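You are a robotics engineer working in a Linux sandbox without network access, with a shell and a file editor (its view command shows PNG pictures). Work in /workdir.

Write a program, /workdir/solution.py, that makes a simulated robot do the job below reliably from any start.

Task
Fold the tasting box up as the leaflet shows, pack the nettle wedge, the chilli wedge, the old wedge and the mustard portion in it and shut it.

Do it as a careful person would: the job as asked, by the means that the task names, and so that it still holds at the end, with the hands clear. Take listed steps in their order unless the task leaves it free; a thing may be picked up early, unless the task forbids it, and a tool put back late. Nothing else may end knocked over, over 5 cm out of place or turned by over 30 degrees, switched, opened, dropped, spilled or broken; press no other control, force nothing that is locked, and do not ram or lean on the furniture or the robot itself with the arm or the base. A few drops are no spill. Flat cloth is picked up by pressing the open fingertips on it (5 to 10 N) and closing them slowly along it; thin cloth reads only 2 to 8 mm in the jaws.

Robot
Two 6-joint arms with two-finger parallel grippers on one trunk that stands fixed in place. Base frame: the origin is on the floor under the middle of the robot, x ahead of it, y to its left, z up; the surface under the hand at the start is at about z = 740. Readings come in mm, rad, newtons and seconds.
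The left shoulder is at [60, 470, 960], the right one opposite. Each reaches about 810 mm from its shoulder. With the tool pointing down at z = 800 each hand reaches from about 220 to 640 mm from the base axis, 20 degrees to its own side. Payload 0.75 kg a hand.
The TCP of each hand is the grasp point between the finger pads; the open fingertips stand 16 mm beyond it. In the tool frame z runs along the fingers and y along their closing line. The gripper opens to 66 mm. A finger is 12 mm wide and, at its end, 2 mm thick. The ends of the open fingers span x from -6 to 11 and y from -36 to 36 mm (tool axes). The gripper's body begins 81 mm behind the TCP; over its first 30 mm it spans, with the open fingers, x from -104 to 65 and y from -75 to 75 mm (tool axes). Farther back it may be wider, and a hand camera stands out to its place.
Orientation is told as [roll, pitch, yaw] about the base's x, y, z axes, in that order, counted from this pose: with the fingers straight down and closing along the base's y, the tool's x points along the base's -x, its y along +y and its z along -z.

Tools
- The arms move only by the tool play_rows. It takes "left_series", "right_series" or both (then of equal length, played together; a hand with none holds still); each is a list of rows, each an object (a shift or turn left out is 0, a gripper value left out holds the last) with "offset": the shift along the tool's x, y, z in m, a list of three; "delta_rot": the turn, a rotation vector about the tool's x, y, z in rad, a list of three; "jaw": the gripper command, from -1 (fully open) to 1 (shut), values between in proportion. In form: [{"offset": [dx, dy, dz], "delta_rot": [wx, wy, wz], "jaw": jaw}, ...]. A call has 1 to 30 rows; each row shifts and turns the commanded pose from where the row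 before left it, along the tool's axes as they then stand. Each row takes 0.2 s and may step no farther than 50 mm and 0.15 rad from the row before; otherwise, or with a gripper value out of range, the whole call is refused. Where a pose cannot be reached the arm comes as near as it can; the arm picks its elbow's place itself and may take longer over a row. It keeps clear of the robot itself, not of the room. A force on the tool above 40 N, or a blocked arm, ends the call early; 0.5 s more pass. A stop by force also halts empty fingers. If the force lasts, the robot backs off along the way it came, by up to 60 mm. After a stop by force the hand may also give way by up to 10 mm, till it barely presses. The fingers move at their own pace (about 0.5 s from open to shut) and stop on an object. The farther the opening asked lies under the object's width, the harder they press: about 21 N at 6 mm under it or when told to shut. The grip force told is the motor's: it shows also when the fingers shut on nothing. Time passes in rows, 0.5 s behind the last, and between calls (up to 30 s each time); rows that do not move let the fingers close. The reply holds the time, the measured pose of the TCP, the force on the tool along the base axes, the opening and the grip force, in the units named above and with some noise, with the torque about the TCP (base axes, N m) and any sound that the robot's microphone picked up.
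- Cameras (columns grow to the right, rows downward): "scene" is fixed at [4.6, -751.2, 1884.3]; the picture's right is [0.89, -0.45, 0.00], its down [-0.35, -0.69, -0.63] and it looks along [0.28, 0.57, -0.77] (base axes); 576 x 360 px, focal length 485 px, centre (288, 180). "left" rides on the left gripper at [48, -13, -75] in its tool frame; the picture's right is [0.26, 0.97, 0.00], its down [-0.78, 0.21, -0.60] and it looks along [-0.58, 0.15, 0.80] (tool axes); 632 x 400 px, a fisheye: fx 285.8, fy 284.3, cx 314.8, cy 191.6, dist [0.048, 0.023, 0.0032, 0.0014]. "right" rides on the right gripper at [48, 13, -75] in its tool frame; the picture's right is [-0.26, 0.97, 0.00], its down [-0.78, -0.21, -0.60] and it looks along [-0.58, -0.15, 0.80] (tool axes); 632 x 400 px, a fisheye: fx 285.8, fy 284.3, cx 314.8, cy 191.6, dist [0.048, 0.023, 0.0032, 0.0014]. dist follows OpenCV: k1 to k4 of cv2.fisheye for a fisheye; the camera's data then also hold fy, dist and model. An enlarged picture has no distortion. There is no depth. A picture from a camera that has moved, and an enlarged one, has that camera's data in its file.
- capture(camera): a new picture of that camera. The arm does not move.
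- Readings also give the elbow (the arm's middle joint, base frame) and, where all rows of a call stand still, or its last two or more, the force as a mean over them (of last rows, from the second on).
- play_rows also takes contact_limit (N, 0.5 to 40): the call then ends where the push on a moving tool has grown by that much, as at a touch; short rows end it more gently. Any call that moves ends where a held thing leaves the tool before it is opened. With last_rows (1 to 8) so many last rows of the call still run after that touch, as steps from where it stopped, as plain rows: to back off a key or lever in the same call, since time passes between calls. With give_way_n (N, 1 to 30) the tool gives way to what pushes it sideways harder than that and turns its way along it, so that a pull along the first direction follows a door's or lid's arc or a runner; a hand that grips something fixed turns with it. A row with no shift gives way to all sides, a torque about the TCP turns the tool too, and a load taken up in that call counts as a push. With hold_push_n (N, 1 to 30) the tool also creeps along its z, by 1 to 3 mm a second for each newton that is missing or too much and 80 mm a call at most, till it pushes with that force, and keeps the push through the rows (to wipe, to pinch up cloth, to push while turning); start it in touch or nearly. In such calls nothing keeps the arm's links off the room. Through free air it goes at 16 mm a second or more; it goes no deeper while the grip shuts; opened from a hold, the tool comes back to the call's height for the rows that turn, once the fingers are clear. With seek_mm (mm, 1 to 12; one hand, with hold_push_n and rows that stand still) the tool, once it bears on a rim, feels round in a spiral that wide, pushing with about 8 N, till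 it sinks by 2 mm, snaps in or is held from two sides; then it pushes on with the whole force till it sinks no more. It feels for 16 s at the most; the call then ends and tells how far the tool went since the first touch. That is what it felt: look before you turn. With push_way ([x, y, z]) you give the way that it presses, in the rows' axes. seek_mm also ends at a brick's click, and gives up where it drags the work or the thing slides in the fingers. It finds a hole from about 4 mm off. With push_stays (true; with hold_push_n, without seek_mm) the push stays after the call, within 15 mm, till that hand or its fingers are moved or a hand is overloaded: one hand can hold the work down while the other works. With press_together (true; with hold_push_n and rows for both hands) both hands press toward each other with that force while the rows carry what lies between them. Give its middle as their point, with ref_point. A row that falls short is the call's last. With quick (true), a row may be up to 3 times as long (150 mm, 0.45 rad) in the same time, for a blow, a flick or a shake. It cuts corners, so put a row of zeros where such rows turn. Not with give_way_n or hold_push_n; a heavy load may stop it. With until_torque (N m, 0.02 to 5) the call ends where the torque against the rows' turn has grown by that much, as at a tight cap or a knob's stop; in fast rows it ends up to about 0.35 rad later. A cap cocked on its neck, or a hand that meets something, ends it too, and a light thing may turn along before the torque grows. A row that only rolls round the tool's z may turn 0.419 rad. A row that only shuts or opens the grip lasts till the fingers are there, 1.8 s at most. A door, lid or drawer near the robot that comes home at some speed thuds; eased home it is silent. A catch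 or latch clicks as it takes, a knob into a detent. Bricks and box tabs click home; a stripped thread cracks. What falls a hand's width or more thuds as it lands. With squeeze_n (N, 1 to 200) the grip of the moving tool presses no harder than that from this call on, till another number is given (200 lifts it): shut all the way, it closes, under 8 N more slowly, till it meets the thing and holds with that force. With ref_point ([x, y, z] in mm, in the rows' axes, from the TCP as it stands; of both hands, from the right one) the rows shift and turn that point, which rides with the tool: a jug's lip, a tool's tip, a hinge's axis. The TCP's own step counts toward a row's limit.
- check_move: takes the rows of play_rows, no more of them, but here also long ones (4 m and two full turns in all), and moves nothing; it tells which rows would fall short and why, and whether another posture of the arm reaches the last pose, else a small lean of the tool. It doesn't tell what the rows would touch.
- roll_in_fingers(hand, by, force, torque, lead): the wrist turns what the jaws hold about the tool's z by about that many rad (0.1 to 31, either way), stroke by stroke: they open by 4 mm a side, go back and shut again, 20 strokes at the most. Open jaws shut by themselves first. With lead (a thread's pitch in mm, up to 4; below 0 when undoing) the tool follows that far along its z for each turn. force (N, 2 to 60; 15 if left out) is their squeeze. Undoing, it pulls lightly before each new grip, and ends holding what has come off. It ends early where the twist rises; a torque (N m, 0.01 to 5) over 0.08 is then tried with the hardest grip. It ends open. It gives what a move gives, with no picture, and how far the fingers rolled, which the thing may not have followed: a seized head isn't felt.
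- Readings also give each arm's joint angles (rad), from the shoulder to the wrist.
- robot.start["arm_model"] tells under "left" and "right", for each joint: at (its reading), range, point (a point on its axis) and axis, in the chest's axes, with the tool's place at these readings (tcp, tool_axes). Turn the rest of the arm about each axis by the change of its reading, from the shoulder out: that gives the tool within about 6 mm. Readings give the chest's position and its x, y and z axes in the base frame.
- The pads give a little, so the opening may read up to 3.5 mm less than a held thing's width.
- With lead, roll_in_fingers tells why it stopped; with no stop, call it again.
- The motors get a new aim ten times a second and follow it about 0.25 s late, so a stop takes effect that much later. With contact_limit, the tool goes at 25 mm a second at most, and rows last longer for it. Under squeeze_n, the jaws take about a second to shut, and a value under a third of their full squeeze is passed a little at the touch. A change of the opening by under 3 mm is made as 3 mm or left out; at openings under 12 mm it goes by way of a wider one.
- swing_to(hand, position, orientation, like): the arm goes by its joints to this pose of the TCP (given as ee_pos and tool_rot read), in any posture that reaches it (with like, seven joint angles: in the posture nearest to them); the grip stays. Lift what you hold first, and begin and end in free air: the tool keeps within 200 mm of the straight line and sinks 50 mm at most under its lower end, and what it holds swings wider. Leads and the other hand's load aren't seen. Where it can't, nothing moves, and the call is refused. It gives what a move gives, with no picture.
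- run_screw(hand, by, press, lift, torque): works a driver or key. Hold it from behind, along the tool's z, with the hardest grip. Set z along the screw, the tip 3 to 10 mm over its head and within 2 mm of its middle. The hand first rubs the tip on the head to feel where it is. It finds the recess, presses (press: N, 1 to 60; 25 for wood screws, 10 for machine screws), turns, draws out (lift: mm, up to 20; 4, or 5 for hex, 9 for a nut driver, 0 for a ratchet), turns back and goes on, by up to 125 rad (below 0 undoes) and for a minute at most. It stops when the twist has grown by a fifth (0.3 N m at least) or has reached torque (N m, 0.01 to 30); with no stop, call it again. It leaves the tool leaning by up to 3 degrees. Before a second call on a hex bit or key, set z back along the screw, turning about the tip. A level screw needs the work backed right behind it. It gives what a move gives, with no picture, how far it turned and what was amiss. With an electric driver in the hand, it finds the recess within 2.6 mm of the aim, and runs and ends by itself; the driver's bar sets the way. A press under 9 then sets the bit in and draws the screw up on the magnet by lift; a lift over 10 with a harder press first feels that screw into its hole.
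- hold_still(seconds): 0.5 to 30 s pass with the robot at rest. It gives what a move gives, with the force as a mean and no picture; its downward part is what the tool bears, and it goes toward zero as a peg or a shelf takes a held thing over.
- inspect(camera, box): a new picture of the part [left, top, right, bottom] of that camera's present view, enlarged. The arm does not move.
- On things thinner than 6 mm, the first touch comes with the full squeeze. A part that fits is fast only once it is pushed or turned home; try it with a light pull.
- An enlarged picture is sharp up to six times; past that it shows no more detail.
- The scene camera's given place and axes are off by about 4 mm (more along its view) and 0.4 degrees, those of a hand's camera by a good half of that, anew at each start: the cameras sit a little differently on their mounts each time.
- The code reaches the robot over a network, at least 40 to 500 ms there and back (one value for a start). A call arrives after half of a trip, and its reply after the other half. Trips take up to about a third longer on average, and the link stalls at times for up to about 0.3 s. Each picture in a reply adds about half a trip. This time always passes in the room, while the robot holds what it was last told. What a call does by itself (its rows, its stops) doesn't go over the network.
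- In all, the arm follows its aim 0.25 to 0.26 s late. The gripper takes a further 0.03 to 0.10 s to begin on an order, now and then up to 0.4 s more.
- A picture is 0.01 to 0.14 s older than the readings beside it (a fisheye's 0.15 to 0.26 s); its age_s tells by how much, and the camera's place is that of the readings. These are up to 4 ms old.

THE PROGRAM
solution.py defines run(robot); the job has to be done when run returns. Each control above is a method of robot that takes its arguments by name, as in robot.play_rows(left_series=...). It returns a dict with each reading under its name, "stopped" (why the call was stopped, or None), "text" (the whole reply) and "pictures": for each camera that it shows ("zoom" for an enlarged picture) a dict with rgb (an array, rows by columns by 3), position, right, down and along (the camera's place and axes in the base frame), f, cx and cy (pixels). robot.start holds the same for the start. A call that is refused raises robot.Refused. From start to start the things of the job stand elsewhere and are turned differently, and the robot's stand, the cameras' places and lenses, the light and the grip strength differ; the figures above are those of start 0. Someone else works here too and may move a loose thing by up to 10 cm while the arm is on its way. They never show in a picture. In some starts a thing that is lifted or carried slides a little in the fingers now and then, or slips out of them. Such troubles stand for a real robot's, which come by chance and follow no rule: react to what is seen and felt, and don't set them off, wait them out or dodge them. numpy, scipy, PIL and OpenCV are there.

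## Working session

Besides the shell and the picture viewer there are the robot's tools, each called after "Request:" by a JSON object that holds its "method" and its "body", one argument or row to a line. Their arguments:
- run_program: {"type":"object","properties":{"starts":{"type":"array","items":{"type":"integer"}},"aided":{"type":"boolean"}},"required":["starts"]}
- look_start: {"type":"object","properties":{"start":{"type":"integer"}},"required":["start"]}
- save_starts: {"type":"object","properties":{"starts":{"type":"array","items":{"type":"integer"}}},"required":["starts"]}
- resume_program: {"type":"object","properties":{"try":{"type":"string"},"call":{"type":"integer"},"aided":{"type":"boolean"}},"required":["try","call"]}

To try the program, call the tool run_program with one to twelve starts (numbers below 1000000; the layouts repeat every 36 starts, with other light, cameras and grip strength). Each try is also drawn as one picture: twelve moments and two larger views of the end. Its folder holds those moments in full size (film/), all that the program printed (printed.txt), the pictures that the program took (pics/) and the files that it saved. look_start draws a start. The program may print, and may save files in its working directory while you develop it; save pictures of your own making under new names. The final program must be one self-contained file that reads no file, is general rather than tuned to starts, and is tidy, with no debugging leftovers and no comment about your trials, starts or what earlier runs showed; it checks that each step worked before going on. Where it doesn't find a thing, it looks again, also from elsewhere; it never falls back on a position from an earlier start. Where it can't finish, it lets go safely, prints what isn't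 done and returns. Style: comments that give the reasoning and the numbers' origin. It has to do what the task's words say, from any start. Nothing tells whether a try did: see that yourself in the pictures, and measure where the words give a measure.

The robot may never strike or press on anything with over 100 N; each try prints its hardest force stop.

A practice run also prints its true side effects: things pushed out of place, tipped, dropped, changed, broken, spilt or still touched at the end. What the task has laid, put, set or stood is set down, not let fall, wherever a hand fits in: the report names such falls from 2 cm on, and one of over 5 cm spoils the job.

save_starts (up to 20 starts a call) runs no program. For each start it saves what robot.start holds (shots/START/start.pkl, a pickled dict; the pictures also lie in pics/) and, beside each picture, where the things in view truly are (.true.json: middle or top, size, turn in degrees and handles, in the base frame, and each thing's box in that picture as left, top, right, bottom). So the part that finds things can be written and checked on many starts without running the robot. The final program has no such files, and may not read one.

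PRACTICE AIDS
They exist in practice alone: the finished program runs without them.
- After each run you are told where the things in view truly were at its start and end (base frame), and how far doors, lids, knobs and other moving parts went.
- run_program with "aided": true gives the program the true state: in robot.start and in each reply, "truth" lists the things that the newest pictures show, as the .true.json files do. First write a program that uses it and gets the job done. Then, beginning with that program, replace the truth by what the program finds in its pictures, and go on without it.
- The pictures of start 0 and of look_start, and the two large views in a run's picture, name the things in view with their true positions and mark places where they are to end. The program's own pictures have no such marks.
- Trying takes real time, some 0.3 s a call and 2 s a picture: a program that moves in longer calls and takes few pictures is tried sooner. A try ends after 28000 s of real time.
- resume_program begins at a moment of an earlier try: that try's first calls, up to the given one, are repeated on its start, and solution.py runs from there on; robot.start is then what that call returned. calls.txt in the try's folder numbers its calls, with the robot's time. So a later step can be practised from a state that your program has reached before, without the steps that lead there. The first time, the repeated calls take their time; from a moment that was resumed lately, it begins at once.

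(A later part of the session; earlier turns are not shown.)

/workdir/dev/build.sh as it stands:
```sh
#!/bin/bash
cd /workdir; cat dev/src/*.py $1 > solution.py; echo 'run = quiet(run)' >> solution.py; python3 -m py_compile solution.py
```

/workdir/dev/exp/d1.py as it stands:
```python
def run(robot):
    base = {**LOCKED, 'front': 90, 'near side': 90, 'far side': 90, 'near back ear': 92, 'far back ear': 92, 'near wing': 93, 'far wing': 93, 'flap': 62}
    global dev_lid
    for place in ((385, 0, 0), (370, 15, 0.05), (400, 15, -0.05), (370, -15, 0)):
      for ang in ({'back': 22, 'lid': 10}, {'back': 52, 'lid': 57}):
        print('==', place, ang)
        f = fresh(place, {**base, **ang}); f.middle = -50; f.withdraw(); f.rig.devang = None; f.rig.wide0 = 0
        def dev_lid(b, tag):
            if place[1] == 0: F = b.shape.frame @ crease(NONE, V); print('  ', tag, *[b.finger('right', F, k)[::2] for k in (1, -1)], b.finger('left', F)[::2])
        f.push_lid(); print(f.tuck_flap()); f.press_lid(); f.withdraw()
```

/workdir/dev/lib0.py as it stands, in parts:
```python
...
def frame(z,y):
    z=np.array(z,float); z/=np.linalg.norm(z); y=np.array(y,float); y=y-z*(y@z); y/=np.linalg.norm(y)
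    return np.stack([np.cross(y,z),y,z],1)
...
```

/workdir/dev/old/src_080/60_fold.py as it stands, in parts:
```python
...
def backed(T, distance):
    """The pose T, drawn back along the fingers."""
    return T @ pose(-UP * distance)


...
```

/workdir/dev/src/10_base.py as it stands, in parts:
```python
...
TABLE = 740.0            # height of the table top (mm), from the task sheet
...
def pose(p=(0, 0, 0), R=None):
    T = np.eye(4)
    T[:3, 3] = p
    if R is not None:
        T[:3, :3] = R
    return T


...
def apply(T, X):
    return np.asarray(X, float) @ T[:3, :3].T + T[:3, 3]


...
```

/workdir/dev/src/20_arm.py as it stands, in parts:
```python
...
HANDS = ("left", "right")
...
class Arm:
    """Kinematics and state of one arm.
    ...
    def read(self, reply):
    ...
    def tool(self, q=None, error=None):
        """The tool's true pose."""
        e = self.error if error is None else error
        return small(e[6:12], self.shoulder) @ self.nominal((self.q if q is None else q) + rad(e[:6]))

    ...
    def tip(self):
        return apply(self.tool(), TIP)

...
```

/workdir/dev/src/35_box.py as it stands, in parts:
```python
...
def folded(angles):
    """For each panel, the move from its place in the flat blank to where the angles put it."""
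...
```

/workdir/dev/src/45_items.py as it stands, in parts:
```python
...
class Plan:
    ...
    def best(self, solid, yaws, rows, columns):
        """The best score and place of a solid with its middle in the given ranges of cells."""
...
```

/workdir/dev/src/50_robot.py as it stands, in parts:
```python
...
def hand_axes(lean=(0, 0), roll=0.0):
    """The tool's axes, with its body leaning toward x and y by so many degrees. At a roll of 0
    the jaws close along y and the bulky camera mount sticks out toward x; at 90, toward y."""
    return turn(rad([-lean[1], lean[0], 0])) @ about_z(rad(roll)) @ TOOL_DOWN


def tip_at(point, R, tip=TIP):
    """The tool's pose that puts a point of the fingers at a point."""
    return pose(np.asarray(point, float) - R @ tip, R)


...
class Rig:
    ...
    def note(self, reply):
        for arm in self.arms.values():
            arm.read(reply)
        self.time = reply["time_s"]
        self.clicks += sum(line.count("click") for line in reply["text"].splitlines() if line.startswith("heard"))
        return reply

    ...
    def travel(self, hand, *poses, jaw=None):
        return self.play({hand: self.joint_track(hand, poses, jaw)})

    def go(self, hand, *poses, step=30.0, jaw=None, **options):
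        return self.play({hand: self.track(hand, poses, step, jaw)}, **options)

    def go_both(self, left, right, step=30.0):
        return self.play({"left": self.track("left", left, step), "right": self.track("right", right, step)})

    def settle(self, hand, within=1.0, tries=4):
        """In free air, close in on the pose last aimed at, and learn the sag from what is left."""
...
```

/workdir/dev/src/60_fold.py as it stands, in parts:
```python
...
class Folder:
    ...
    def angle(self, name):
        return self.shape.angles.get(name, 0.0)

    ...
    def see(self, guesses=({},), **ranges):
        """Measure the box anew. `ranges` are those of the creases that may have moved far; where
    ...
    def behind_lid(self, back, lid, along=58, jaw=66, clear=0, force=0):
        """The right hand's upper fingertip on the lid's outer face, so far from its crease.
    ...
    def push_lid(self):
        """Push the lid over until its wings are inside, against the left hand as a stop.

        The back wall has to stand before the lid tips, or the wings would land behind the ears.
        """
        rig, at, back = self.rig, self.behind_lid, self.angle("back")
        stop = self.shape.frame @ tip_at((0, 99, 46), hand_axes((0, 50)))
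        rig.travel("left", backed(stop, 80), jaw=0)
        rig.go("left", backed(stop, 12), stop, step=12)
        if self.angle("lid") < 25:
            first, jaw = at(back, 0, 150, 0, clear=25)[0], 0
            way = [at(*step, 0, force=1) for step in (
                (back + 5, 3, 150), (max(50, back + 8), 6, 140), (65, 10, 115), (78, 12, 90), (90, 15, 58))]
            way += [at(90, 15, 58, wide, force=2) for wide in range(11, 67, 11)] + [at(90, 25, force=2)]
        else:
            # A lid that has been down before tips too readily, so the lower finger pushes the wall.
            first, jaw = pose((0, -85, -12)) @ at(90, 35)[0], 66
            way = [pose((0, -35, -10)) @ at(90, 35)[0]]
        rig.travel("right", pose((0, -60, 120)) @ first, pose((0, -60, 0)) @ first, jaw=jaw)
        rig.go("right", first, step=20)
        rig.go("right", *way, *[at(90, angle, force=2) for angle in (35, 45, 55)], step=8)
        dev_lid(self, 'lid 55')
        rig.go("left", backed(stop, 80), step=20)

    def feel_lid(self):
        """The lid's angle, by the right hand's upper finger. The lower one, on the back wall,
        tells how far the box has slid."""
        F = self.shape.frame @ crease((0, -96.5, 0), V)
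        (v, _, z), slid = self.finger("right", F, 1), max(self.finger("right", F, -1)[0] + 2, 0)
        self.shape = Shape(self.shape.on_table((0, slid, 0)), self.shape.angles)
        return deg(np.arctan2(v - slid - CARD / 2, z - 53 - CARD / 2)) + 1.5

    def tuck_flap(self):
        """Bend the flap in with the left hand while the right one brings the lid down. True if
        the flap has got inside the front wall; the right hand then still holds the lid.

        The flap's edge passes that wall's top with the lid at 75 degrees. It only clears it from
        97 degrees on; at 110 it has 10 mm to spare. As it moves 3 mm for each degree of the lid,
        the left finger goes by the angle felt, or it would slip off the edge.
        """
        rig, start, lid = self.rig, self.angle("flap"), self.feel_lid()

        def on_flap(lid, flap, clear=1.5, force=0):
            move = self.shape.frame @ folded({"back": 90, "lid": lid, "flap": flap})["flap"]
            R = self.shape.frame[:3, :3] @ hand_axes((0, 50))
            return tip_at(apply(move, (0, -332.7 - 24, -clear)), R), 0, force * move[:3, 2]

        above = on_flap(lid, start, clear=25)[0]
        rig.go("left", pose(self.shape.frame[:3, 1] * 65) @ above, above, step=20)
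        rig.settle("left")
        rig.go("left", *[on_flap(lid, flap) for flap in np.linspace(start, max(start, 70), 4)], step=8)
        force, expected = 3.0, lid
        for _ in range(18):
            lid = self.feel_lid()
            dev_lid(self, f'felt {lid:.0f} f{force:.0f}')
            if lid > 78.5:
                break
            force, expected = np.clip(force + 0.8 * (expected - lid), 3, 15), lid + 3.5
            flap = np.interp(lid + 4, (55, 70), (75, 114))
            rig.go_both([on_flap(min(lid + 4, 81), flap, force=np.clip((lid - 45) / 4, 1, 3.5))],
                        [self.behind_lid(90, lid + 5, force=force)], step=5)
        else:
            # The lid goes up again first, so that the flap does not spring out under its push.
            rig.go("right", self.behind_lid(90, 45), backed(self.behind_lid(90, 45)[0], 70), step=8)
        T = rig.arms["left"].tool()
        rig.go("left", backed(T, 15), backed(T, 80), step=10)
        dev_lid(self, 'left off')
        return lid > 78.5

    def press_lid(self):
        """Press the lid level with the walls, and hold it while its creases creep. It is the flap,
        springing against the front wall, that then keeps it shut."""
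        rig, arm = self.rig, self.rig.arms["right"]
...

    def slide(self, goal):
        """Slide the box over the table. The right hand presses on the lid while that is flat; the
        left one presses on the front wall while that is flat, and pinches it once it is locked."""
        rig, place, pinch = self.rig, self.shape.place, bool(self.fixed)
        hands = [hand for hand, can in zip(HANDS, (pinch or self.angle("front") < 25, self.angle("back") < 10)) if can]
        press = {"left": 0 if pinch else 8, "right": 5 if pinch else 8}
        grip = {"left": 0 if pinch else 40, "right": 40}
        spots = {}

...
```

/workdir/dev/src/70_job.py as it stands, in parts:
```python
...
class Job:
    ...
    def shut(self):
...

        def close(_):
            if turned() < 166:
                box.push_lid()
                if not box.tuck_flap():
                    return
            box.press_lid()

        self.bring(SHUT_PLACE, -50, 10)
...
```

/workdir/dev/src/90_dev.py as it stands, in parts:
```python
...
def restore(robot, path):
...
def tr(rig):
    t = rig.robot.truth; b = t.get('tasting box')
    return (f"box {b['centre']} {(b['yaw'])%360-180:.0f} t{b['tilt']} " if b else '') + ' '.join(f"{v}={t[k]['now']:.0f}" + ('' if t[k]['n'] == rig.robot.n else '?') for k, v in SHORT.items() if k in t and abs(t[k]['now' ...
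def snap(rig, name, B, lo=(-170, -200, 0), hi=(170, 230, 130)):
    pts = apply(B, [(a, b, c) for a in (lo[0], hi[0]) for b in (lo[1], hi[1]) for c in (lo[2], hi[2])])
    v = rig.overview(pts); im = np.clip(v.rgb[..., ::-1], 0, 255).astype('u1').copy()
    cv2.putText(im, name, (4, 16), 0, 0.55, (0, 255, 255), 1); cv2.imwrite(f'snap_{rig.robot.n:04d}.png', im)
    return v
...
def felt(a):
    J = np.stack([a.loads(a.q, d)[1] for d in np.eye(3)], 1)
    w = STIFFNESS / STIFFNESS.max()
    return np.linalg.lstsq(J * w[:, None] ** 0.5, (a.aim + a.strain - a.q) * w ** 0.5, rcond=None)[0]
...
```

```bash
cd /workdir; python3 - <<'EOF'
p='dev/src/60_fold.py'; s=open(p).read()
a=s.index("    def tuck_flap(self):"); b=s.index("    def slide(self, goal):")
new='''    def tuck_flap(self):
        """Bend the flap in with the left hand, then bring the lid down with the right one. True if
        the lid has got so far that the flap is in the box; the right hand then still holds it.

        The flap's edge passes the front wall's top with the lid at 75 degrees. It only clears it
        from 97 degrees on; at 110 it has 10 mm to spare.
        """
        rig, start, lid = self.rig, self.angle("flap"), self.feel_lid()

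        def on_flap(lid, flap, clear=1.5, force=0):
            move = self.shape.frame @ folded({"back": 90, "lid": lid, "flap": flap})["flap"]
            R = self.shape.frame[:3, :3] @ hand_axes((0, 50))
            return tip_at(apply(move, (0, -332.7 - 26, -clear)), R), 0, force * move[:3, 2]

        above = on_flap(lid, start, clear=25)[0]
        rig.go("left", pose(self.shape.frame[:3, 1] * 65) @ above, above, step=20)
        rig.settle("left")
        # Short of square, a push on the flap would rather shut the lid. So the lid waits meanwhile,
        # held up by the pad's friction.
        for flap in np.linspace(start, 110, 7):
            rig.go("left", on_flap(lid, flap, force=np.interp(flap, (start, 95), (0, 2.5))), step=6)
            dev_lid(self, f'bend {flap:.0f}')
        # The flap moves 3 mm for each degree of the lid, so the left finger goes by the angle felt.
        force, expected = 3.0, lid
        for _ in range(18):
            lid = self.feel_lid()
            dev_lid(self, f'felt {lid:.0f} f{force:.0f}')
            if lid > 78.5:
                break
            force, expected = np.clip(force + 0.8 * (expected - lid), 3, 15), lid + 3
            rig.go_both([on_flap(min(lid + 3.5, 81), 112, force=3.5)], [self.behind_lid(90, lid + 4.5, force=force)], step=5)
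        else:
            # The lid goes up again first, so that the flap does not spring out under its push.
            rig.go("right", self.behind_lid(90, 45), backed(self.behind_lid(90, 45)[0], 70), step=8)
        T = rig.arms["left"].tool()
        rig.go("left", backed(T, 15), backed(T, 80), step=10)
        dev_lid(self, 'left off')
        return lid > 78.5

    def press_lid(self, most):
        """Press the lid level with the walls, with `most` N at the most, and hold it while its creases
        creep. It is the flap, springing against the front wall, that then keeps it shut."""
        rig, arm = self.rig, self.rig.arms["right"]
        if arm.tip()[2] > TABLE + 120:
            rig.travel("right", backed(self.behind_lid(90, 70)[0], 70), jaw=66)
            rig.go("right", self.behind_lid(90, 70), step=15)
        # The back wall leans back by 2 degrees afterwards, so the lid goes that far past level. The
        # flap then meets the floor; it bears 19 N before it buckles, and gets a third of this force.
        for force in range(6, most + 1, 2):
            rig.go("right", self.behind_lid(90, 91, force=force), step=5)
            dev_lid(self, f'down {force}')
            lid = self.feel_lid()
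            if lid > 91.5:
                break
        # A flap that has landed on the front wall stops the lid at 87 degrees, and must not take a set.
        if lid > 89:
            rig.note(rig.robot.hold_still(seconds=10))
        dev_lid(self, f'held {lid:.1f}')
        T = arm.tool()
        rig.go("right", T, backed(T, 8), backed(T, 70), step=10)
        dev_lid(self, 'off')

'''
s=s[:a]+new+s[b:]
s=s.replace("for angle in (35, 45, 55)], step=8)\n        dev_lid(self, 'lid 55')","for angle in (35, 45, 55, 64)], step=8)\n        dev_lid(self, 'lid 64')")
open(p,'w').write(s)
p='dev/src/70_job.py'; s=open(p).read()
s=s.replace("        def close(_):\n","        def close(count):\n").replace("            box.press_lid()\n","            box.press_lid(min(8 + 4 * count, 16))\n")
open(p,'w').write(s)
EOF
sed -i 's/f.press_lid()/f.press_lid(8)/' dev/exp/d1.py
python3 dev/dry.py dev/exp/d1.py 2>&1 | tail -60
cat > dev/exp/e49.py <<'EOF'
import glob
def run(robot):
    t = robot.start['time_s']; best = None
    for ck in glob.glob('/workdir/runs/09[2-9]_start*/ck_raised.pkl'):
        job, ex = restore(robot, ck)
        d = sum(np.abs(Arm(h, robot.start).q - job.rig.arms[h].q).sum() for h in HANDS) + abs(job.rig.time - t) * 1e-3
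        if best is None or d < best[0]: best = (d, ck)
    print(best)
    job, ex = restore(robot, best[1]); rig = job.rig; box = job.box
    job.bring = globals()["checkpoint"] = lambda *a: None
    box.see(back=(0, 60), lid=(-6, 40))
    job.shut()
    snap(rig, 'end', box.shape.frame)
    print('DONE', tr(rig))
EOF
dev/build.sh dev/exp/e49.py; grep -h "CHECKPOINT raised" runs/092_start6[347]/log.txt
```

```text
== (385, 0, 0) {'back': 22, 'lid': 10}
   lid 64 [-45.   81.1] [-98.1  41.9] [99. 46.]
   bend 62 [-45.4  81.1] [-98.5  41.9] [ 90.  124.1]
   bend 70 [-45.4  81.1] [-98.5  41.9] [ 88.1 121. ]
   bend 78 [-45.4  81.1] [-98.5  41.9] [ 85.7 118.3]
   bend 86 [-45.4  81.1] [-98.5  41.9] [ 82.9 115.9]
   bend 94 [-45.4  81.1] [-98.5  41.9] [ 79.9 113.9]
   bend 102 [-45.4  81.1] [-98.5  41.9] [ 76.6 112.4]
   bend 110 [-45.4  81.1] [-98.5  41.9] [ 73.1 111.3]
   felt 63 f3 [-45.4  81.1] [-98.5  41.9] [ 73.1 111.3]
   felt 67 f3 [-43.8  77.6] [-98.5  40.7] [ 74.8 100.7]
   felt 71 f3 [-42.5  74. ] [-98.5  39.1] [77.5 89. ]
   felt 75 f3 [-41.3  70.2] [-98.5  37.2] [79.4 76.9]
   felt 79 f3 [-40.4  66.2] [-98.5  34.8] [80.4 64.4]
   left off [-40.4  66.2] [-98.5  34.8] [141.7 115.9]
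True
   down 6 [-38.5  54.8] [-97.5  25.2] [141.7 115.9]
   down 8 [-38.5  54.8] [-97.5  25.2] [140.7 115.9]
   held 91.1 [-39.5  54.8] [-98.5  25.2] [139.6 115.9]
   off [-70.9 117.4] [-129.9   87.8] [139.6 115.9]
== (385, 0, 0) {'back': 52, 'lid': 57}
   lid 64 [-45.   81.1] [-98.1  41.9] [99. 46.]
   bend 62 [-45.4  81.1] [-98.5  41.9] [ 90.  124.1]
   bend 70 [-45.4  81.1] [-98.5  41.9] [ 88.1 121. ]
   bend 78 [-45.4  81.1] [-98.5  41.9] [ 85.7 118.3]
   bend 86 [-45.4  81.1] [-98.5  41.9] [ 82.9 115.9]
   bend 94 [-45.4  81.1] [-98.5  41.9] [ 79.9 113.9]
   bend 102 [-45.4  81.1] [-98.5  41.9] [ 76.6 112.4]
   bend 110 [-45.4  81.1] [-98.5  41.9] [ 73.1 111.3]
   felt 63 f3 [-45.4  81.1] [-98.5  41.9] [ 73.1 111.3]
   felt 67 f3 [-43.8  77.6] [-98.5  40.7] [ 74.8 100.7]
   felt 71 f3 [-42.5  74. ] [-98.5  39.1] [77.5 89. ]
   felt 75 f3 [-41.3  70.2] [-98.5  37.2] [79.4 76.9]
   felt 79 f3 [-40.4  66.2] [-98.5  34.8] [80.4 64.4]
   left off [-40.4  66.2] [-98.5  34.8] [141.7 115.9]
True
   down 6 [-38.5  54.8] [-97.5  25.2] [141.7 115.9]
   down 8 [-38.5  54.8] [-97.5  25.2] [140.7 115.9]
   held 91.1 [-39.5  54.8] [-98.5  25.2] [139.6 115.9]
   off [-70.9 117.4] [-129.9   87.8] [139.6 115.9]
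== (370, 15, 0.05) {'back': 22, 'lid': 10}
True
== (370, 15, 0.05) {'back': 52, 'lid': 57}
True
== (400, 15, -0.05) {'back': 22, 'lid': 10}
True
== (400, 15, -0.05) {'back': 52, 'lid': 57}
True
== (370, -15, 0) {'back': 22, 'lid': 10}
True
== (370, -15, 0) {'back': 52, 'lid': 57}
True
left [-50. -10.  79. -96.  37. -11.] [-16.  36. 127.  -1.  72.  50.]
right [-15. -11.  91.   1.  32. -66.] [ 45.  38. 129.  98.  77.  25.]
CHECKPOINT raised call 929
CHECKPOINT raised call 943
CHECKPOINT raised call 875
```

Request:
{"method": "resume_program", "body": {
  "try": "092_start63",
  "call": 929,
  "aided": true
}}

```text
start 63: the program ran to its end; ended at 1979 s after 0 calls; force stops 0; side effects: none; picture: runs/093_start63/film.png
truly, at the start (base frame, mm): tasting box middle [442.0, 58.0, 741.0], turned -172.0 degrees; nettle wedge middle [473.0, 410.0, 752.0], turned 52.0 degrees; tasting box inside top [443.0, 57.0, 743.0], turned -172.0 degrees; chilli wedge middle [343.0, 433.0, 752.0], turned -23.0 degrees; old wedge middle [393.0, -406.0, 752.0], turned -77.0 degrees; mustard portion middle [315.0, -362.0, 752.0], turned 91.0 degrees; tasting box right back ear middle [343.0, -80.0, 741.0], turned to 0.0 degrees (shut 90.0, open 0.0); tasting box right front ear middle [308.0, 163.0, 741.0], turned to -0.0 degrees (shut 90.0, open 0.0); tasting box right lid wing middle [370.0, -199.0, 741.0], turned to 0.0 degrees (shut 90.0, open 0.0); tasting box wall top middle [421.0, 210.0, 741.0], turned to -0.0 degrees (shut 90.0, open 0.0); tasting box front wall middle [425.0, 180.0, 741.0], turned to -0.0 degrees (shut 90.0, open 0.0); tasting box back wall middle [460.0, -64.0, 741.0], turned to -0.0 degrees (shut 90.0, open 0.0); tasting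 box inner wall middle [417.0, 239.0, 741.0], turned to -0.0 degrees (shut 90.0, open 0.0); tasting box right side middle [325.0, 42.0, 741.0], turned to 0.0 degrees (shut 90.0, open 0.0); tasting box lid middle [476.0, -181.0, 741.0], turned to 0.0 degrees (shut 90.0, open 0.0); tasting box lid flap middle [492.0, -293.0, 741.0], turned to 0.0 degrees (shut 90.0, open 0.0)
truly, at the end (base frame, mm): tasting box middle [377.0, -37.0, 741.0], turned -162.0 degrees; nettle wedge middle [398.0, 14.0, 755.0], turned 53.0 degrees; tasting box inside top [377.0, -39.0, 743.0], turned -162.0 degrees; chilli wedge middle [509.0, 429.0, 752.0], turned 14.0 degrees; old wedge middle [429.0, -27.0, 766.0], turned -51.0 degrees; mustard portion middle [337.0, -34.0, 755.0], turned 98.0 degrees; tasting box left front ear middle [406.0, 71.0, 767.0], turned to 89.6 degrees (shut 90.0, open 0.0); tasting box wall top middle [347.0, 51.0, 795.0], turned to 87.1 degrees (shut 90.0, open 0.0); tasting box front wall middle [346.0, 55.0, 768.0], turned to 89.5 degrees (shut 90.0, open 0.0); tasting box inner wall middle [349.0, 48.0, 769.0], turned to 92.2 degrees (shut 90.0, open 0.0); tasting box right front ear middle [289.0, 32.0, 767.0], turned to 89.6 degrees (shut 90.0, open 0.0); tasting box left side middle [463.0, -9.0, 768.0], turned to 91.5 degrees (shut 90.0, open 0.0); tasting box right back ear middle [348.0, -145.0, 767.0], turned to 90.6 degrees (shut 90.0, open 0.0); tasting box left back ear middle [468.0, -113.0, 767.0], turned to 76.4 degrees (shut 90.0, open 0.0); tasting box back wall middle [416.0, -154.0, 742.0], turned to 0.0 degrees (shut 90.0, open 0.0); tasting box right side middle [291.0, -66.0, 768.0], turned to 91.4 degrees (shut 90.0, open 0.0)
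truly, parts that move: tasting box right back ear turns from 90 (shut) to 0 (open) degrees: 0 at the start, -46.4 to 154.5 on the way, 90.6 at the end; tasting box right front ear turns from 90 (shut) to 0 (open) degrees: -0 at the start, -46.5 to 148.7 on the way, 89.6 at the end; tasting box right lid wing turns from 90 (shut) to 0 (open) degrees: 0 at the start, -0.1 to 0.1 on the way, 0.1 at the end; tasting box wall top turns from 90 (shut) to 0 (open) degrees: -0 at the start, -1 to 97.9 on the way, 87.1 at the end; tasting box front wall turns from 90 (shut) to 0 (open) degrees: -0 at the start, -0 to 90.5 on the way, 89.5 at the end; tasting box back wall turns from 90 (shut) to 0 (open) degrees: -0 at the start, -0.1 to 0.1 on the way, 0 at the end; tasting box inner wall turns from 90 (shut) to 0 (open) degrees: -0 at the start, -0.9 to 110.1 on the way, 92.2 at the end; tasting box right side turns from 90 (shut) to 0 (open) degrees: 0 at the start, 0 to 151.2 on the way, 91.4 at the end
```

```bash
cd /workdir; ls runs | tail -2; cut -c1-170 runs/093*/log.txt
```

```text
092_start71
093_start63
EXC KeyError('left') [('run', 2271), ('<genexpr>', 2271), ('__init__', 132)]
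```

```bash
cd /workdir; sed -i 's/^    try: return _run\b/&/' dev/exp/whole.py; cat dev/exp/whole.py | head -30; dev/build.sh dev/exp/whole.py; python3 - <<'EOF'
p='/workdir/dev/exp/e49.py'; s=open(p).read()
s=s.replace("np.abs(Arm(h, robot.start).q - job.rig.arms[h].q).sum()","np.abs(np.array(robot.start[h + '_joint angles'])[[0, 1, 3, 4, 5, 6]] * job.rig.arms[h].signs - job.rig.arms[h].q).sum()")
open(p,'w').write(s)
EOF
```

```text
_run = run
Rig.watch = False
def run(robot):
    tap = Tap(robot)
    try: _run(tap)
    finally:
        class R: robot = tap
        r = tap.capture(camera='scene'); print('END', r.get('time_s'), tap.n, tr(R))
```

Request:
{"method": "run_program", "body": {
  "starts": [63,64,67,68,53,72,73,74,75,76,77,78],
  "aided": true
}}

```text
start 63: the program ran to its end; ended at 2029 s after 967 calls; force stops 0; side effects: none; picture: runs/094_start63/film.png
truly, at the start (base frame, mm): tasting box middle [442.0, 58.0, 741.0], turned -172.0 degrees; nettle wedge middle [473.0, 410.0, 752.0], turned 52.0 degrees; tasting box inside top [443.0, 57.0, 743.0], turned -172.0 degrees; chilli wedge middle [343.0, 433.0, 752.0], turned -23.0 degrees; old wedge middle [393.0, -406.0, 752.0], turned -77.0 degrees; mustard portion middle [315.0, -362.0, 752.0], turned 91.0 degrees; tasting box right back ear middle [343.0, -80.0, 741.0], turned to 0.0 degrees (shut 90.0, open 0.0); tasting box right front ear middle [308.0, 163.0, 741.0], turned to -0.0 degrees (shut 90.0, open 0.0); tasting box right lid wing middle [370.0, -199.0, 741.0], turned to 0.0 degrees (shut 90.0, open 0.0); tasting box wall top middle [421.0, 210.0, 741.0], turned to -0.0 degrees (shut 90.0, open 0.0); tasting box front wall middle [425.0, 180.0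, 741.0], turned to -0.0 degrees (shut 90.0, open 0.0); tasting box back wall middle [460.0, -64.0, 741.0], turned to -0.0 degrees (shut 90.0, open 0.0); tasting box inner wall middle [417.0, 239.0, 741.0], turned to -0.0 degrees (shut 90.0, open 0.0); tasting box right side middle [325.0, 42.0, 741.0], turned to 0.0 degrees (shut 90.0, open 0.0); tasting box lid middle [476.0, -181.0, 741.0], turned to 0.0 degrees (shut 90.0, open 0.0); tasting box lid flap middle [492.0, -293.0, 741.0], turned to 0.0 degrees (shut 90.0, open 0.0)
truly, at the end (base frame, mm): tasting box middle [390.0, 11.0, 741.0], turned -180.0 degrees; tasting box inside top [390.0, 9.0, 743.0], turned -180.0 degrees; mustard portion middle [360.0, -33.0, 755.0], turned 90.0 degrees; tasting box wall top middle [389.0, 104.0, 795.0], turned to 87.9 degrees (shut 90.0, open 0.0); tasting box front wall middle [389.0, 108.0, 768.0], turned to 89.5 degrees (shut 90.0, open 0.0); tasting box lid flap middle [389.0, 96.0, 774.0], turned to 88.1 degrees (shut 90.0, open 0.0); tasting box right back ear middle [328.0, -82.0, 768.0], turned to 92.0 degrees (shut 90.0, open 0.0); tasting box back wall middle [391.0, -87.0, 768.0], turned to 88.0 degrees (shut 90.0, open 0.0); tasting box left back ear middle [453.0, -80.0, 768.0], turned to 93.5 degrees (shut 90.0, open 0.0); tasting box lid middle [390.0, 4.0, 795.0], turned to 91.6 degrees (shut 90.0, open 0.0); tasting box right lid wing middle [303.0, 7.0, 774.0], turned to 91.8 degrees (shut 90.0, open 0.0); tasting box right side middle [298.0, 10.0, 768.0], turned to 89.9 degrees (shut 90.0, open 0.0)
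truly, parts that move: tasting box right back ear turns from 90 (shut) to 0 (open) degrees: 0 at the start, -44.9 to 156.1 on the way, 92 at the end; tasting box right front ear turns from 90 (shut) to 0 (open) degrees: -0 at the start, -45 to 154.3 on the way, 89.6 at the end; tasting box right lid wing turns from 90 (shut) to 0 (open) degrees: 0 at the start, 0 to 156 on the way, 91.8 at the end; tasting box wall top turns from 90 (shut) to 0 (open) degrees: -0 at the start, -0.4 to 97.9 on the way, 87.9 at the end; tasting box front wall turns from 90 (shut) to 0 (open) degrees: -0 at the start, -0 to 90.5 on the way, 89.5 at the end; tasting box back wall turns from 90 (shut) to 0 (open) degrees: -0 at the start, -0.4 to 90.6 on the way, 88 at the end; tasting box inner wall turns from 90 (shut) to 0 (open) degrees: -0 at the start, -0.3 to 98.8 on the way, 91.4 at the end; tasting box right side turns from 90 (shut) to 0 (open) degrees: 0 at the start, 0 to 150.9 on the way, 89.9 at the end
CHECKPOINT shut call 965
The box is folded, packed and shut.
END None 967 box [390.0, 11.0, 741.0] 0 t0 nS=90 fS=90? nFE=90? fFE=90? nBE=92? fBE=94 FW=90 WT=88 IW=91 BW=88 LID=92 nW=92 fW=94? FL=88

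start 64: the program ran to its end; ended at 1903 s after 964 calls; force stops 0; side effects: none; picture: runs/094_start64/film.png
truly, at the start (base frame, mm): tasting box middle [442.0, 73.0, 741.0], turned 165.0 degrees; nettle wedge middle [547.0, 342.0, 752.0], turned -67.0 degrees; tasting box inside top [442.0, 71.0, 743.0], turned 165.0 degrees; chilli wedge middle [399.0, 474.0, 752.0], turned -75.0 degrees; old wedge middle [570.0, -259.0, 752.0], turned 139.0 degrees; mustard portion middle [597.0, -463.0, 752.0], turned 82.0 degrees; tasting box lid middle [378.0, -160.0, 741.0], turned to 0.0 degrees (shut 90.0, open 0.0); tasting box left lid wing middle [481.0, -192.0, 741.0], turned to 0.0 degrees (shut 90.0, open 0.0); tasting box back wall middle [409.0, -46.0, 741.0], turned to -0.0 degrees (shut 90.0, open 0.0); tasting box right lid wing middle [273.0, -134.0, 741.0], turned to 0.0 degrees (shut 90.0, open 0.0); tasting box lid flap middle [347.0, -269.0, 741.0], turned to 0.0 degrees (shut 90.0, open 0.0); tasting box left back ear middle [523.0, -77.0, 741.0], turned to 0.0 degrees (shut 90.0, open 0.0); tasting box right back ear middle [296.0, -14.0, 741.0], turned to 0.0 degrees (shut 90.0, open 0.0); tasting box right side middle [328.0, 104.0, 741.0], turned to 0.0 degrees (shut 90.0, open 0.0); tasting box right front ear middle [361.0, 223.0, 741.0], turned to -0.0 degrees (shut 90.0, open 0.0); tasting box front wall middle [475.0, 192.0, 741.0], turned to -0.0 degrees (shut 90.0, open 0.0)
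truly, at the end (base frame, mm): tasting box middle [394.0, 6.0, 741.0], turned -179.0 degrees; tasting box inside top [394.0, 4.0, 743.0], turned -179.0 degrees; old wedge middle [430.0, -29.0, 755.0], turned -44.0 degrees; tasting box wall top middle [392.0, 100.0, 795.0], turned to 87.7 degrees (shut 90.0, open 0.0); tasting box front wall middle [392.0, 103.0, 768.0], turned to 89.5 degrees (shut 90.0, open 0.0); tasting box inner wall middle [392.0, 96.0, 769.0], turned to 91.5 degrees (shut 90.0, open 0.0); tasting box lid flap middle [392.0, 91.0, 770.0], turned to 87.1 degrees (shut 90.0, open 0.0); tasting box right back ear middle [333.0, -88.0, 768.0], turned to 90.8 degrees (shut 90.0, open 0.0); tasting box back wall middle [396.0, -91.0, 768.0], turned to 88.0 degrees (shut 90.0, open 0.0); tasting box left back ear middle [458.0, -85.0, 768.0], turned to 92.8 degrees (shut 90.0, open 0.0); tasting box lid middle [394.0, -1.0, 793.0], turned to 92.7 degrees (shut 90.0, open 0.0); tasting box right side middle [302.0, 5.0, 768.0], turned to 89.5 degrees (shut 90.0, open 0.0); tasting box right lid wing middle [308.0, 1.0, 772.0], turned to 92.6 degrees (shut 90.0, open 0.0)
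truly, parts that move: tasting box lid turns from 90 (shut) to 0 (open) degrees: 0 at the start, -1.2 to 92.7 on the way, 92.7 at the end; tasting box left lid wing turns from 90 (shut) to 0 (open) degrees: 0 at the start, 0 to 157.8 on the way, 91.8 at the end; tasting box back wall turns from 90 (shut) to 0 (open) degrees: -0 at the start, -0.4 to 90.6 on the way, 88 at the end; tasting box right lid wing turns from 90 (shut) to 0 (open) degrees: 0 at the start, 0 to 155.8 on the way, 92.6 at the end; tasting box lid flap turns from 90 (shut) to 0 (open) degrees: 0 at the start, 0 to 123.7 on the way, 87.1 at the end; tasting box left back ear turns from 90 (shut) to 0 (open) degrees: 0 at the start, -53.4 to 160 on the way, 92.8 at the end; tasting box right back ear turns from 90 (shut) to 0 (open) degrees: 0 at the start, -46.2 to 155.4 on the way, 90.8 at the end; tasting box right side turns from 90 (shut) to 0 (open) degrees: 0 at the start, 0 to 151.3 on the way, 89.5 at the end
CHECKPOINT shut call 962
The box is folded, packed and shut.
END None 964 box [394.0, 6.0, 741.0] 1 t0 nS=90 fS=90? nFE=90? fFE=90? nBE=91 fBE=93 FW=90 WT=88 IW=92 BW=88 LID=93 nW=93 fW=92? FL=87

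start 67: the program ran to its end; ended at 1900 s after 944 calls; force stops 0; side effects: none; picture: runs/094_start67/film.png
truly, at the start (base frame, mm): tasting box middle [422.0, 140.0, 741.0], turned -178.0 degrees; nettle wedge middle [572.0, 450.0, 752.0], turned 12.0 degrees; tasting box inside top [422.0, 139.0, 743.0], turned -178.0 degrees; chilli wedge middle [445.0, 492.0, 752.0], turned -47.0 degrees; old wedge middle [317.0, -275.0, 752.0], turned -65.0 degrees; mustard portion middle [363.0, -468.0, 752.0], turned -114.0 degrees; tasting box right lid wing middle [324.0, -109.0, 741.0], turned to 0.0 degrees (shut 90.0, open 0.0); tasting box lid middle [431.0, -101.0, 741.0], turned to 0.0 degrees (shut 90.0, open 0.0); tasting box right back ear middle [309.0, 13.0, 741.0], turned to 0.0 degrees (shut 90.0, open 0.0); tasting box lid flap middle [436.0, -214.0, 741.0], turned to 0.0 degrees (shut 90.0, open 0.0); tasting box front wall middle [417.0, 263.0, 741.0], turned to -0.0 degrees (shut 90.0, open 0.0); tasting box right front ear middle [299.0, 258.0, 741.0], turned to -0.0 degrees (shut 90.0, open 0.0); tasting box back wall middle [427.0, 17.0, 741.0], turned to -0.0 degrees (shut 90.0, open 0.0); tasting box right side middle [304.0, 136.0, 741.0], turned to 0.0 degrees (shut 90.0, open 0.0); tasting box wall top middle [416.0, 293.0, 741.0], turned to -0.0 degrees (shut 90.0, open 0.0); tasting box inner wall middle [415.0, 323.0, 741.0], turned to -0.0 degrees (shut 90.0, open 0.0)
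truly, at the end (base frame, mm): tasting box middle [398.0, 11.0, 741.0], turned -179.0 degrees; tasting box inside top [398.0, 9.0, 743.0], turned -179.0 degrees; tasting box wall top middle [396.0, 104.0, 795.0], turned to 85.6 degrees (shut 90.0, open 0.0); tasting box front wall middle [396.0, 107.0, 768.0], turned to 89.5 degrees (shut 90.0, open 0.0); tasting box inner wall middle [396.0, 100.0, 769.0], turned to 93.6 degrees (shut 90.0, open 0.0); tasting box lid flap middle [396.0, 96.0, 770.0], turned to 87.0 degrees (shut 90.0, open 0.0); tasting box right back ear middle [337.0, -83.0, 768.0], turned to 90.2 degrees (shut 90.0, open 0.0); tasting box back wall middle [399.0, -87.0, 768.0], turned to 87.9 degrees (shut 90.0, open 0.0); tasting box lid middle [398.0, 4.0, 793.0], turned to 92.8 degrees (shut 90.0, open 0.0); ring weight middle [515.0, -732.0, 750.0], turned -90.0 degrees; tasting box right side middle [306.0, 9.0, 768.0], turned to 89.5 degrees (shut 90.0, open 0.0); tasting box right lid wing middle [311.0, 6.0, 772.0], turned to 92.0 degrees (shut 90.0, open 0.0)
truly, parts that move: tasting box right lid wing turns from 90 (shut) to 0 (open) degrees: 0 at the start, 0 to 154.8 on the way, 92 at the end; tasting box lid turns from 90 (shut) to 0 (open) degrees: 0 at the start, -1 to 92.8 on the way, 92.8 at the end; tasting box right back ear turns from 90 (shut) to 0 (open) degrees: 0 at the start, -49 to 156.5 on the way, 90.2 at the end; tasting box lid flap turns from 90 (shut) to 0 (open) degrees: 0 at the start, 0 to 124.6 on the way, 87 at the end; tasting box front wall turns from 90 (shut) to 0 (open) degrees: -0 at the start, -0 to 90.5 on the way, 89.5 at the end; tasting box right front ear turns from 90 (shut) to 0 (open) degrees: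 -0 at the start, -49 to 151 on the way, 89.6 at the end; tasting box back wall turns from 90 (shut) to 0 (open) degrees: -0 at the start, -0.5 to 90.5 on the way, 87.9 at the end; tasting box right side turns from 90 (shut) to 0 (open) degrees: 0 at the start, 0 to 152.1 on the way, 89.5 at the end
CHECKPOINT shut call 942
The box is folded, packed and shut.
END None 944 box [398.0, 11.0, 741.0] 1 t0 nS=90 fS=90? nFE=90? fFE=90? nBE=90 fBE=92? FW=90 WT=86 IW=94 BW=88 LID=93 nW=92 fW=93? FL=87

start 68: the program ran to its end; ended at 2244 s after 934 calls; force stops 1, the hardest at 40 N; side effects: none; picture: runs/094_start68/film.png
truly, at the start (base frame, mm): tasting box middle [384.0, 146.0, 741.0], turned 162.0 degrees; nettle wedge middle [560.0, 416.0, 752.0], turned 114.0 degrees; tasting box inside top [383.0, 144.0, 743.0], turned 162.0 degrees; chilli wedge middle [331.0, 407.0, 752.0], turned 42.0 degrees; old wedge middle [394.0, -336.0, 752.0], turned -78.0 degrees; mustard portion middle [546.0, -282.0, 752.0], turned 40.0 degrees; tasting box front wall middle [421.0, 263.0, 741.0], turned to -0.0 degrees (shut 90.0, open 0.0); tasting box right side middle [271.0, 182.0, 741.0], turned to 0.0 degrees (shut 90.0, open 0.0); tasting box right front ear middle [309.0, 298.0, 741.0], turned to -0.0 degrees (shut 90.0, open 0.0); tasting box wall top middle [431.0, 291.0, 741.0], turned to -0.0 degrees (shut 90.0, open 0.0); tasting box inner wall middle [440.0, 319.0, 741.0], turned to -0.0 degrees (shut 90.0, open 0.0); tasting box lid middle [310.0, -84.0, 741.0], turned to 0.0 degrees (shut 90.0, open 0.0); tasting box left side middle [496.0, 109.0, 741.0], turned to 0.0 degrees (shut 90.0, open 0.0); tasting box right lid wing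 middle [206.0, -54.0, 741.0], turned to 0.0 degrees (shut 90.0, open 0.0); tasting box left front ear middle [534.0, 226.0, 741.0], turned to -0.0 degrees (shut 90.0, open 0.0); tasting box back wall middle [346.0, 28.0, 741.0], turned to -0.0 degrees (shut 90.0, open 0.0)
truly, at the end (base frame, mm): tasting box middle [394.0, 2.0, 741.0], turned -180.0 degrees; tasting box inside top [394.0, 0.0, 743.0], turned -180.0 degrees; tasting box wall top middle [393.0, 95.0, 795.0], turned to 86.0 degrees (shut 90.0, open 0.0); tasting box front wall middle [393.0, 98.0, 768.0], turned to 89.5 degrees (shut 90.0, open 0.0); tasting box inner wall middle [393.0, 91.0, 769.0], turned to 93.2 degrees (shut 90.0, open 0.0); tasting box lid flap middle [393.0, 87.0, 770.0], turned to 87.4 degrees (shut 90.0, open 0.0); tasting box right back ear middle [332.0, -92.0, 768.0], turned to 90.6 degrees (shut 90.0, open 0.0); tasting box back wall middle [395.0, -96.0, 768.0], turned to 88.2 degrees (shut 90.0, open 0.0); tasting box left back ear middle [457.0, -89.0, 768.0], turned to 94.7 degrees (shut 90.0, open 0.0); tasting box lid middle [394.0, -5.0, 793.0], turned to 92.5 degrees (shut 90.0, open 0.0); tasting box right side middle [302.0, 1.0, 768.0], turned to 89.5 degrees (shut 90.0, open 0.0); tasting box right lid wing middle [307.0, -2.0, 772.0], turned to 91.7 degrees (shut 90.0, open 0.0)
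truly, parts that move: tasting box front wall turns from 90 (shut) to 0 (open) degrees: -0 at the start, -0 to 90.5 on the way, 89.5 at the end; tasting box right side turns from 90 (shut) to 0 (open) degrees: 0 at the start, 0 to 150.1 on the way, 89.5 at the end; tasting box right front ear turns from 90 (shut) to 0 (open) degrees: -0 at the start, -41.8 to 153.5 on the way, 89.6 at the end; tasting box wall top turns from 90 (shut) to 0 (open) degrees: -0 at the start, -0.1 to 98.2 on the way, 86 at the end; tasting box inner wall turns from 90 (shut) to 0 (open) degrees: -0 at the start, -0 to 109.7 on the way, 93.2 at the end; tasting box lid turns from 90 (shut) to 0 (open) degrees: 0 at the start, -1.2 to 92.5 on the way, 92.5 at the end; tasting box left side turns from 90 (shut) to 0 (open) degrees: 0 at the start, 0 to 150.3 on the way, 89.8 at the end; tasting box right lid wing turns from 90 (shut) to 0 (open) degrees: 0 at the start, 0 to 155.6 on the way, 91.7 at the end
CHECKPOINT shut call 932
The box is folded, packed and shut.
END None 934 box [394.0, 2.0, 741.0] 0 t0 nS=90 fS=90? nFE=90? fFE=90? nBE=91 fBE=95 FW=90 WT=86 IW=93 BW=88 LID=92 nW=92 fW=92? FL=87

start 53: the program ran to its end; ended at 1868 s after 903 calls; force stops 0; side effects: none; picture: runs/094_start53/film.png
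truly, at the start (base frame, mm): tasting box middle [441.0, 60.0, 741.0], turned 156.0 degrees; nettle wedge middle [576.0, 305.0, 752.0], turned -167.0 degrees; tasting box inside top [440.0, 59.0, 743.0], turned 156.0 degrees; chilli wedge middle [359.0, 374.0, 752.0], turned -44.0 degrees; old wedge middle [469.0, -383.0, 752.0], turned 156.0 degrees; mustard portion middle [621.0, -387.0, 752.0], turned 162.0 degrees; tasting box right lid wing middle [242.0, -119.0, 741.0], turned to 0.0 degrees (shut 90.0, open 0.0); tasting box right back ear middle [283.0, -3.0, 741.0], turned to 0.0 degrees (shut 90.0, open 0.0); tasting box lid middle [342.0, -160.0, 741.0], turned to 0.0 degrees (shut 90.0, open 0.0); tasting box right side middle [333.0, 108.0, 741.0], turned to 0.0 degrees (shut 90.0, open 0.0); tasting box back wall middle [390.0, -52.0, 741.0], turned to -0.0 degrees (shut 90.0, open 0.0); tasting box lid flap middle [295.0, -264.0, 741.0], turned to 0.0 degrees (shut 90.0, open 0.0); tasting box right front ear middle [383.0, 220.0, 741.0], turned to -0.0 degrees (shut 90.0, open 0.0); tasting box left lid wing middle [439.0, -207.0, 741.0], turned to 0.0 degrees (shut 90.0, open 0.0); tasting box left back ear middle [498.0, -100.0, 741.0], turned to 0.0 degrees (shut 90.0, open 0.0); tasting box front wall middle [491.0, 173.0, 741.0], turned to -0.0 degrees (shut 90.0, open 0.0)
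truly, at the end (base frame, mm): tasting box middle [391.0, 12.0, 741.0], turned -179.0 degrees; tasting box inside top [391.0, 10.0, 743.0], turned -179.0 degrees; old wedge middle [427.0, -22.0, 755.0], turned -45.0 degrees; tasting box wall top middle [390.0, 105.0, 795.0], turned to 85.7 degrees (shut 90.0, open 0.0); tasting box front wall middle [390.0, 108.0, 768.0], turned to 89.5 degrees (shut 90.0, open 0.0); tasting box inner wall middle [390.0, 101.0, 769.0], turned to 93.5 degrees (shut 90.0, open 0.0); tasting box lid flap middle [390.0, 97.0, 774.0], turned to 88.1 degrees (shut 90.0, open 0.0); tasting box right back ear middle [329.0, -81.0, 768.0], turned to 92.7 degrees (shut 90.0, open 0.0); tasting box back wall middle [392.0, -86.0, 768.0], turned to 88.0 degrees (shut 90.0, open 0.0); tasting box left back ear middle [454.0, -79.0, 768.0], turned to 93.1 degrees (shut 90.0, open 0.0); tasting box lid middle [391.0, 5.0, 795.0], turned to 91.7 degrees (shut 90.0, open 0.0); tasting box right lid wing middle [305.0, 8.0, 774.0], turned to 92.1 degrees (shut 90.0, open 0.0); tasting box right side middle [299.0, 11.0, 768.0], turned to 89.6 degrees (shut 90.0, open 0.0)
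truly, parts that move: tasting box right lid wing turns from 90 (shut) to 0 (open) degrees: 0 at the start, 0 to 155.3 on the way, 92.1 at the end; tasting box right back ear turns from 90 (shut) to 0 (open) degrees: 0 at the start, -47.4 to 157.7 on the way, 92.7 at the end; tasting box lid turns from 90 (shut) to 0 (open) degrees: 0 at the start, -0.1 to 91.7 on the way, 91.7 at the end; tasting box right side turns from 90 (shut) to 0 (open) degrees: 0 at the start, 0 to 151.6 on the way, 89.6 at the end; tasting box back wall turns from 90 (shut) to 0 (open) degrees: -0 at the start, -0.5 to 90.6 on the way, 88 at the end; tasting box lid flap turns from 90 (shut) to 0 (open) degrees: 0 at the start, 0 to 125 on the way, 88.1 at the end; tasting box right front ear turns from 90 (shut) to 0 (open) degrees: -0 at the start, -47.4 to 150.2 on the way, 89.6 at the end; tasting box left lid wing turns from 90 (shut) to 0 (open) degrees: 0 at the start, 0 to 157.9 on the way, 92.4 at the end
CHECKPOINT shut call 901
The box is folded, packed and shut.
END None 903 box [391.0, 12.0, 741.0] 1 t0 nS=90 fS=90? nFE=90? fFE=90? nBE=93 fBE=93 FW=90 WT=86 IW=94 BW=88 LID=92 nW=92 fW=92? FL=88

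start 72: the program ran to its end; ended at 2198 s after 1051 calls; force stops 0; side effects: none; picture: runs/094_start72/film.png
truly, at the start (base frame, mm): tasting box middle [350.0, 127.0, 741.0], turned -164.0 degrees; nettle wedge middle [540.0, 333.0, 752.0], turned -100.0 degrees; tasting box inside top [351.0, 126.0, 743.0], turned -164.0 degrees; chilli wedge middle [288.0, 472.0, 752.0], turned -60.0 degrees; old wedge middle [565.0, -279.0, 752.0], turned -172.0 degrees; mustard portion middle [281.0, -340.0, 752.0], turned -65.0 degrees; tasting box front wall middle [315.0, 246.0, 741.0], turned to -0.0 degrees (shut 90.0, open 0.0); tasting box right back ear middle [272.0, -24.0, 741.0], turned to 0.0 degrees (shut 90.0, open 0.0); tasting box wall top middle [307.0, 274.0, 741.0], turned to -0.0 degrees (shut 90.0, open 0.0); tasting box left front ear middle [429.0, 278.0, 741.0], turned to -0.0 degrees (shut 90.0, open 0.0); tasting box left side middle [464.0, 161.0, 741.0], turned to 0.0 degrees (shut 90.0, open 0.0); tasting box inner wall middle [299.0, 302.0, 741.0], turned to 0.0 degrees (shut 90.0, open 0.0); tasting box right lid wing middle [316.0, -138.0, 741.0], turned to 0.0 degrees (shut 90.0, open 0.0); tasting box back wall middle [385.0, 9.0, 741.0], turned to -0.0 degrees (shut 90.0, open 0.0); tasting box right side middle [237.0, 94.0, 741.0], turned to 0.0 degrees (shut 90.0, open 0.0); tasting box right front ear middle [202.0, 211.0, 741.0], turned to -0.0 degrees (shut 90.0, open 0.0)
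truly, at the end (base frame, mm): tasting box middle [392.0, 3.0, 741.0], turned -180.0 degrees; tasting box inside top [392.0, 1.0, 743.0], turned -180.0 degrees; mustard portion middle [361.0, -40.0, 755.0], turned -64.0 degrees; tasting box wall top middle [391.0, 96.0, 795.0], turned to 87.4 degrees (shut 90.0, open 0.0); tasting box front wall middle [391.0, 99.0, 768.0], turned to 89.5 degrees (shut 90.0, open 0.0); tasting box inner wall middle [391.0, 92.0, 769.0], turned to 91.8 degrees (shut 90.0, open 0.0); tasting box right back ear middle [330.0, -91.0, 768.0], turned to 90.0 degrees (shut 90.0, open 0.0); tasting box lid flap middle [391.0, 88.0, 770.0], turned to 86.8 degrees (shut 90.0, open 0.0); tasting box back wall middle [392.0, -95.0, 768.0], turned to 87.7 degrees (shut 90.0, open 0.0); ring weight middle [515.0, -682.0, 750.0], turned -90.0 degrees; tasting box lid middle [392.0, -5.0, 793.0], turned to 93.0 degrees (shut 90.0, open 0.0); tasting box right side middle [300.0, 2.0, 768.0], turned to 89.9 degrees (shut 90.0, open 0.0); tasting box right lid wing middle [305.0, -2.0, 772.0], turned to 92.3 degrees (shut 90.0, open 0.0)
truly, parts that move: tasting box front wall turns from 90 (shut) to 0 (open) degrees: -0 at the start, -0 to 90.5 on the way, 89.5 at the end; tasting box right back ear turns from 90 (shut) to 0 (open) degrees: 0 at the start, -50.1 to 157.2 on the way, 90 at the end; tasting box wall top turns from 90 (shut) to 0 (open) degrees: -0 at the start, -0 to 97.9 on the way, 87.4 at the end; tasting box left front ear turns from 90 (shut) to 0 (open) degrees: -0 at the start, -56.1 to 157 on the way, 89.6 at the end; tasting box left side turns from 90 (shut) to 0 (open) degrees: 0 at the start, 0 to 153.6 on the way,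 89.9 at the end; tasting box inner wall turns from 90 (shut) to 0 (open) degrees: 0 at the start, -1.6 to 109.7 on the way, 91.8 at the end; tasting box right lid wing turns from 90 (shut) to 0 (open) degrees: 0 at the start, 0 to 155.1 on the way, 92.3 at the end; tasting box back wall turns from 90 (shut) to 0 (open) degrees: -0 at the start, -0.9 to 90.6 on the way, 87.7 at the end
CHECKPOINT shut call 1049
The box is folded, packed and shut.
END None 1051 box [392.0, 3.0, 741.0] 0 t0 nS=90 fS=90? nFE=90? fFE=90? nBE=90 fBE=90? FW=90 WT=87 IW=92 BW=88 LID=93 nW=92 fW=93? FL=87

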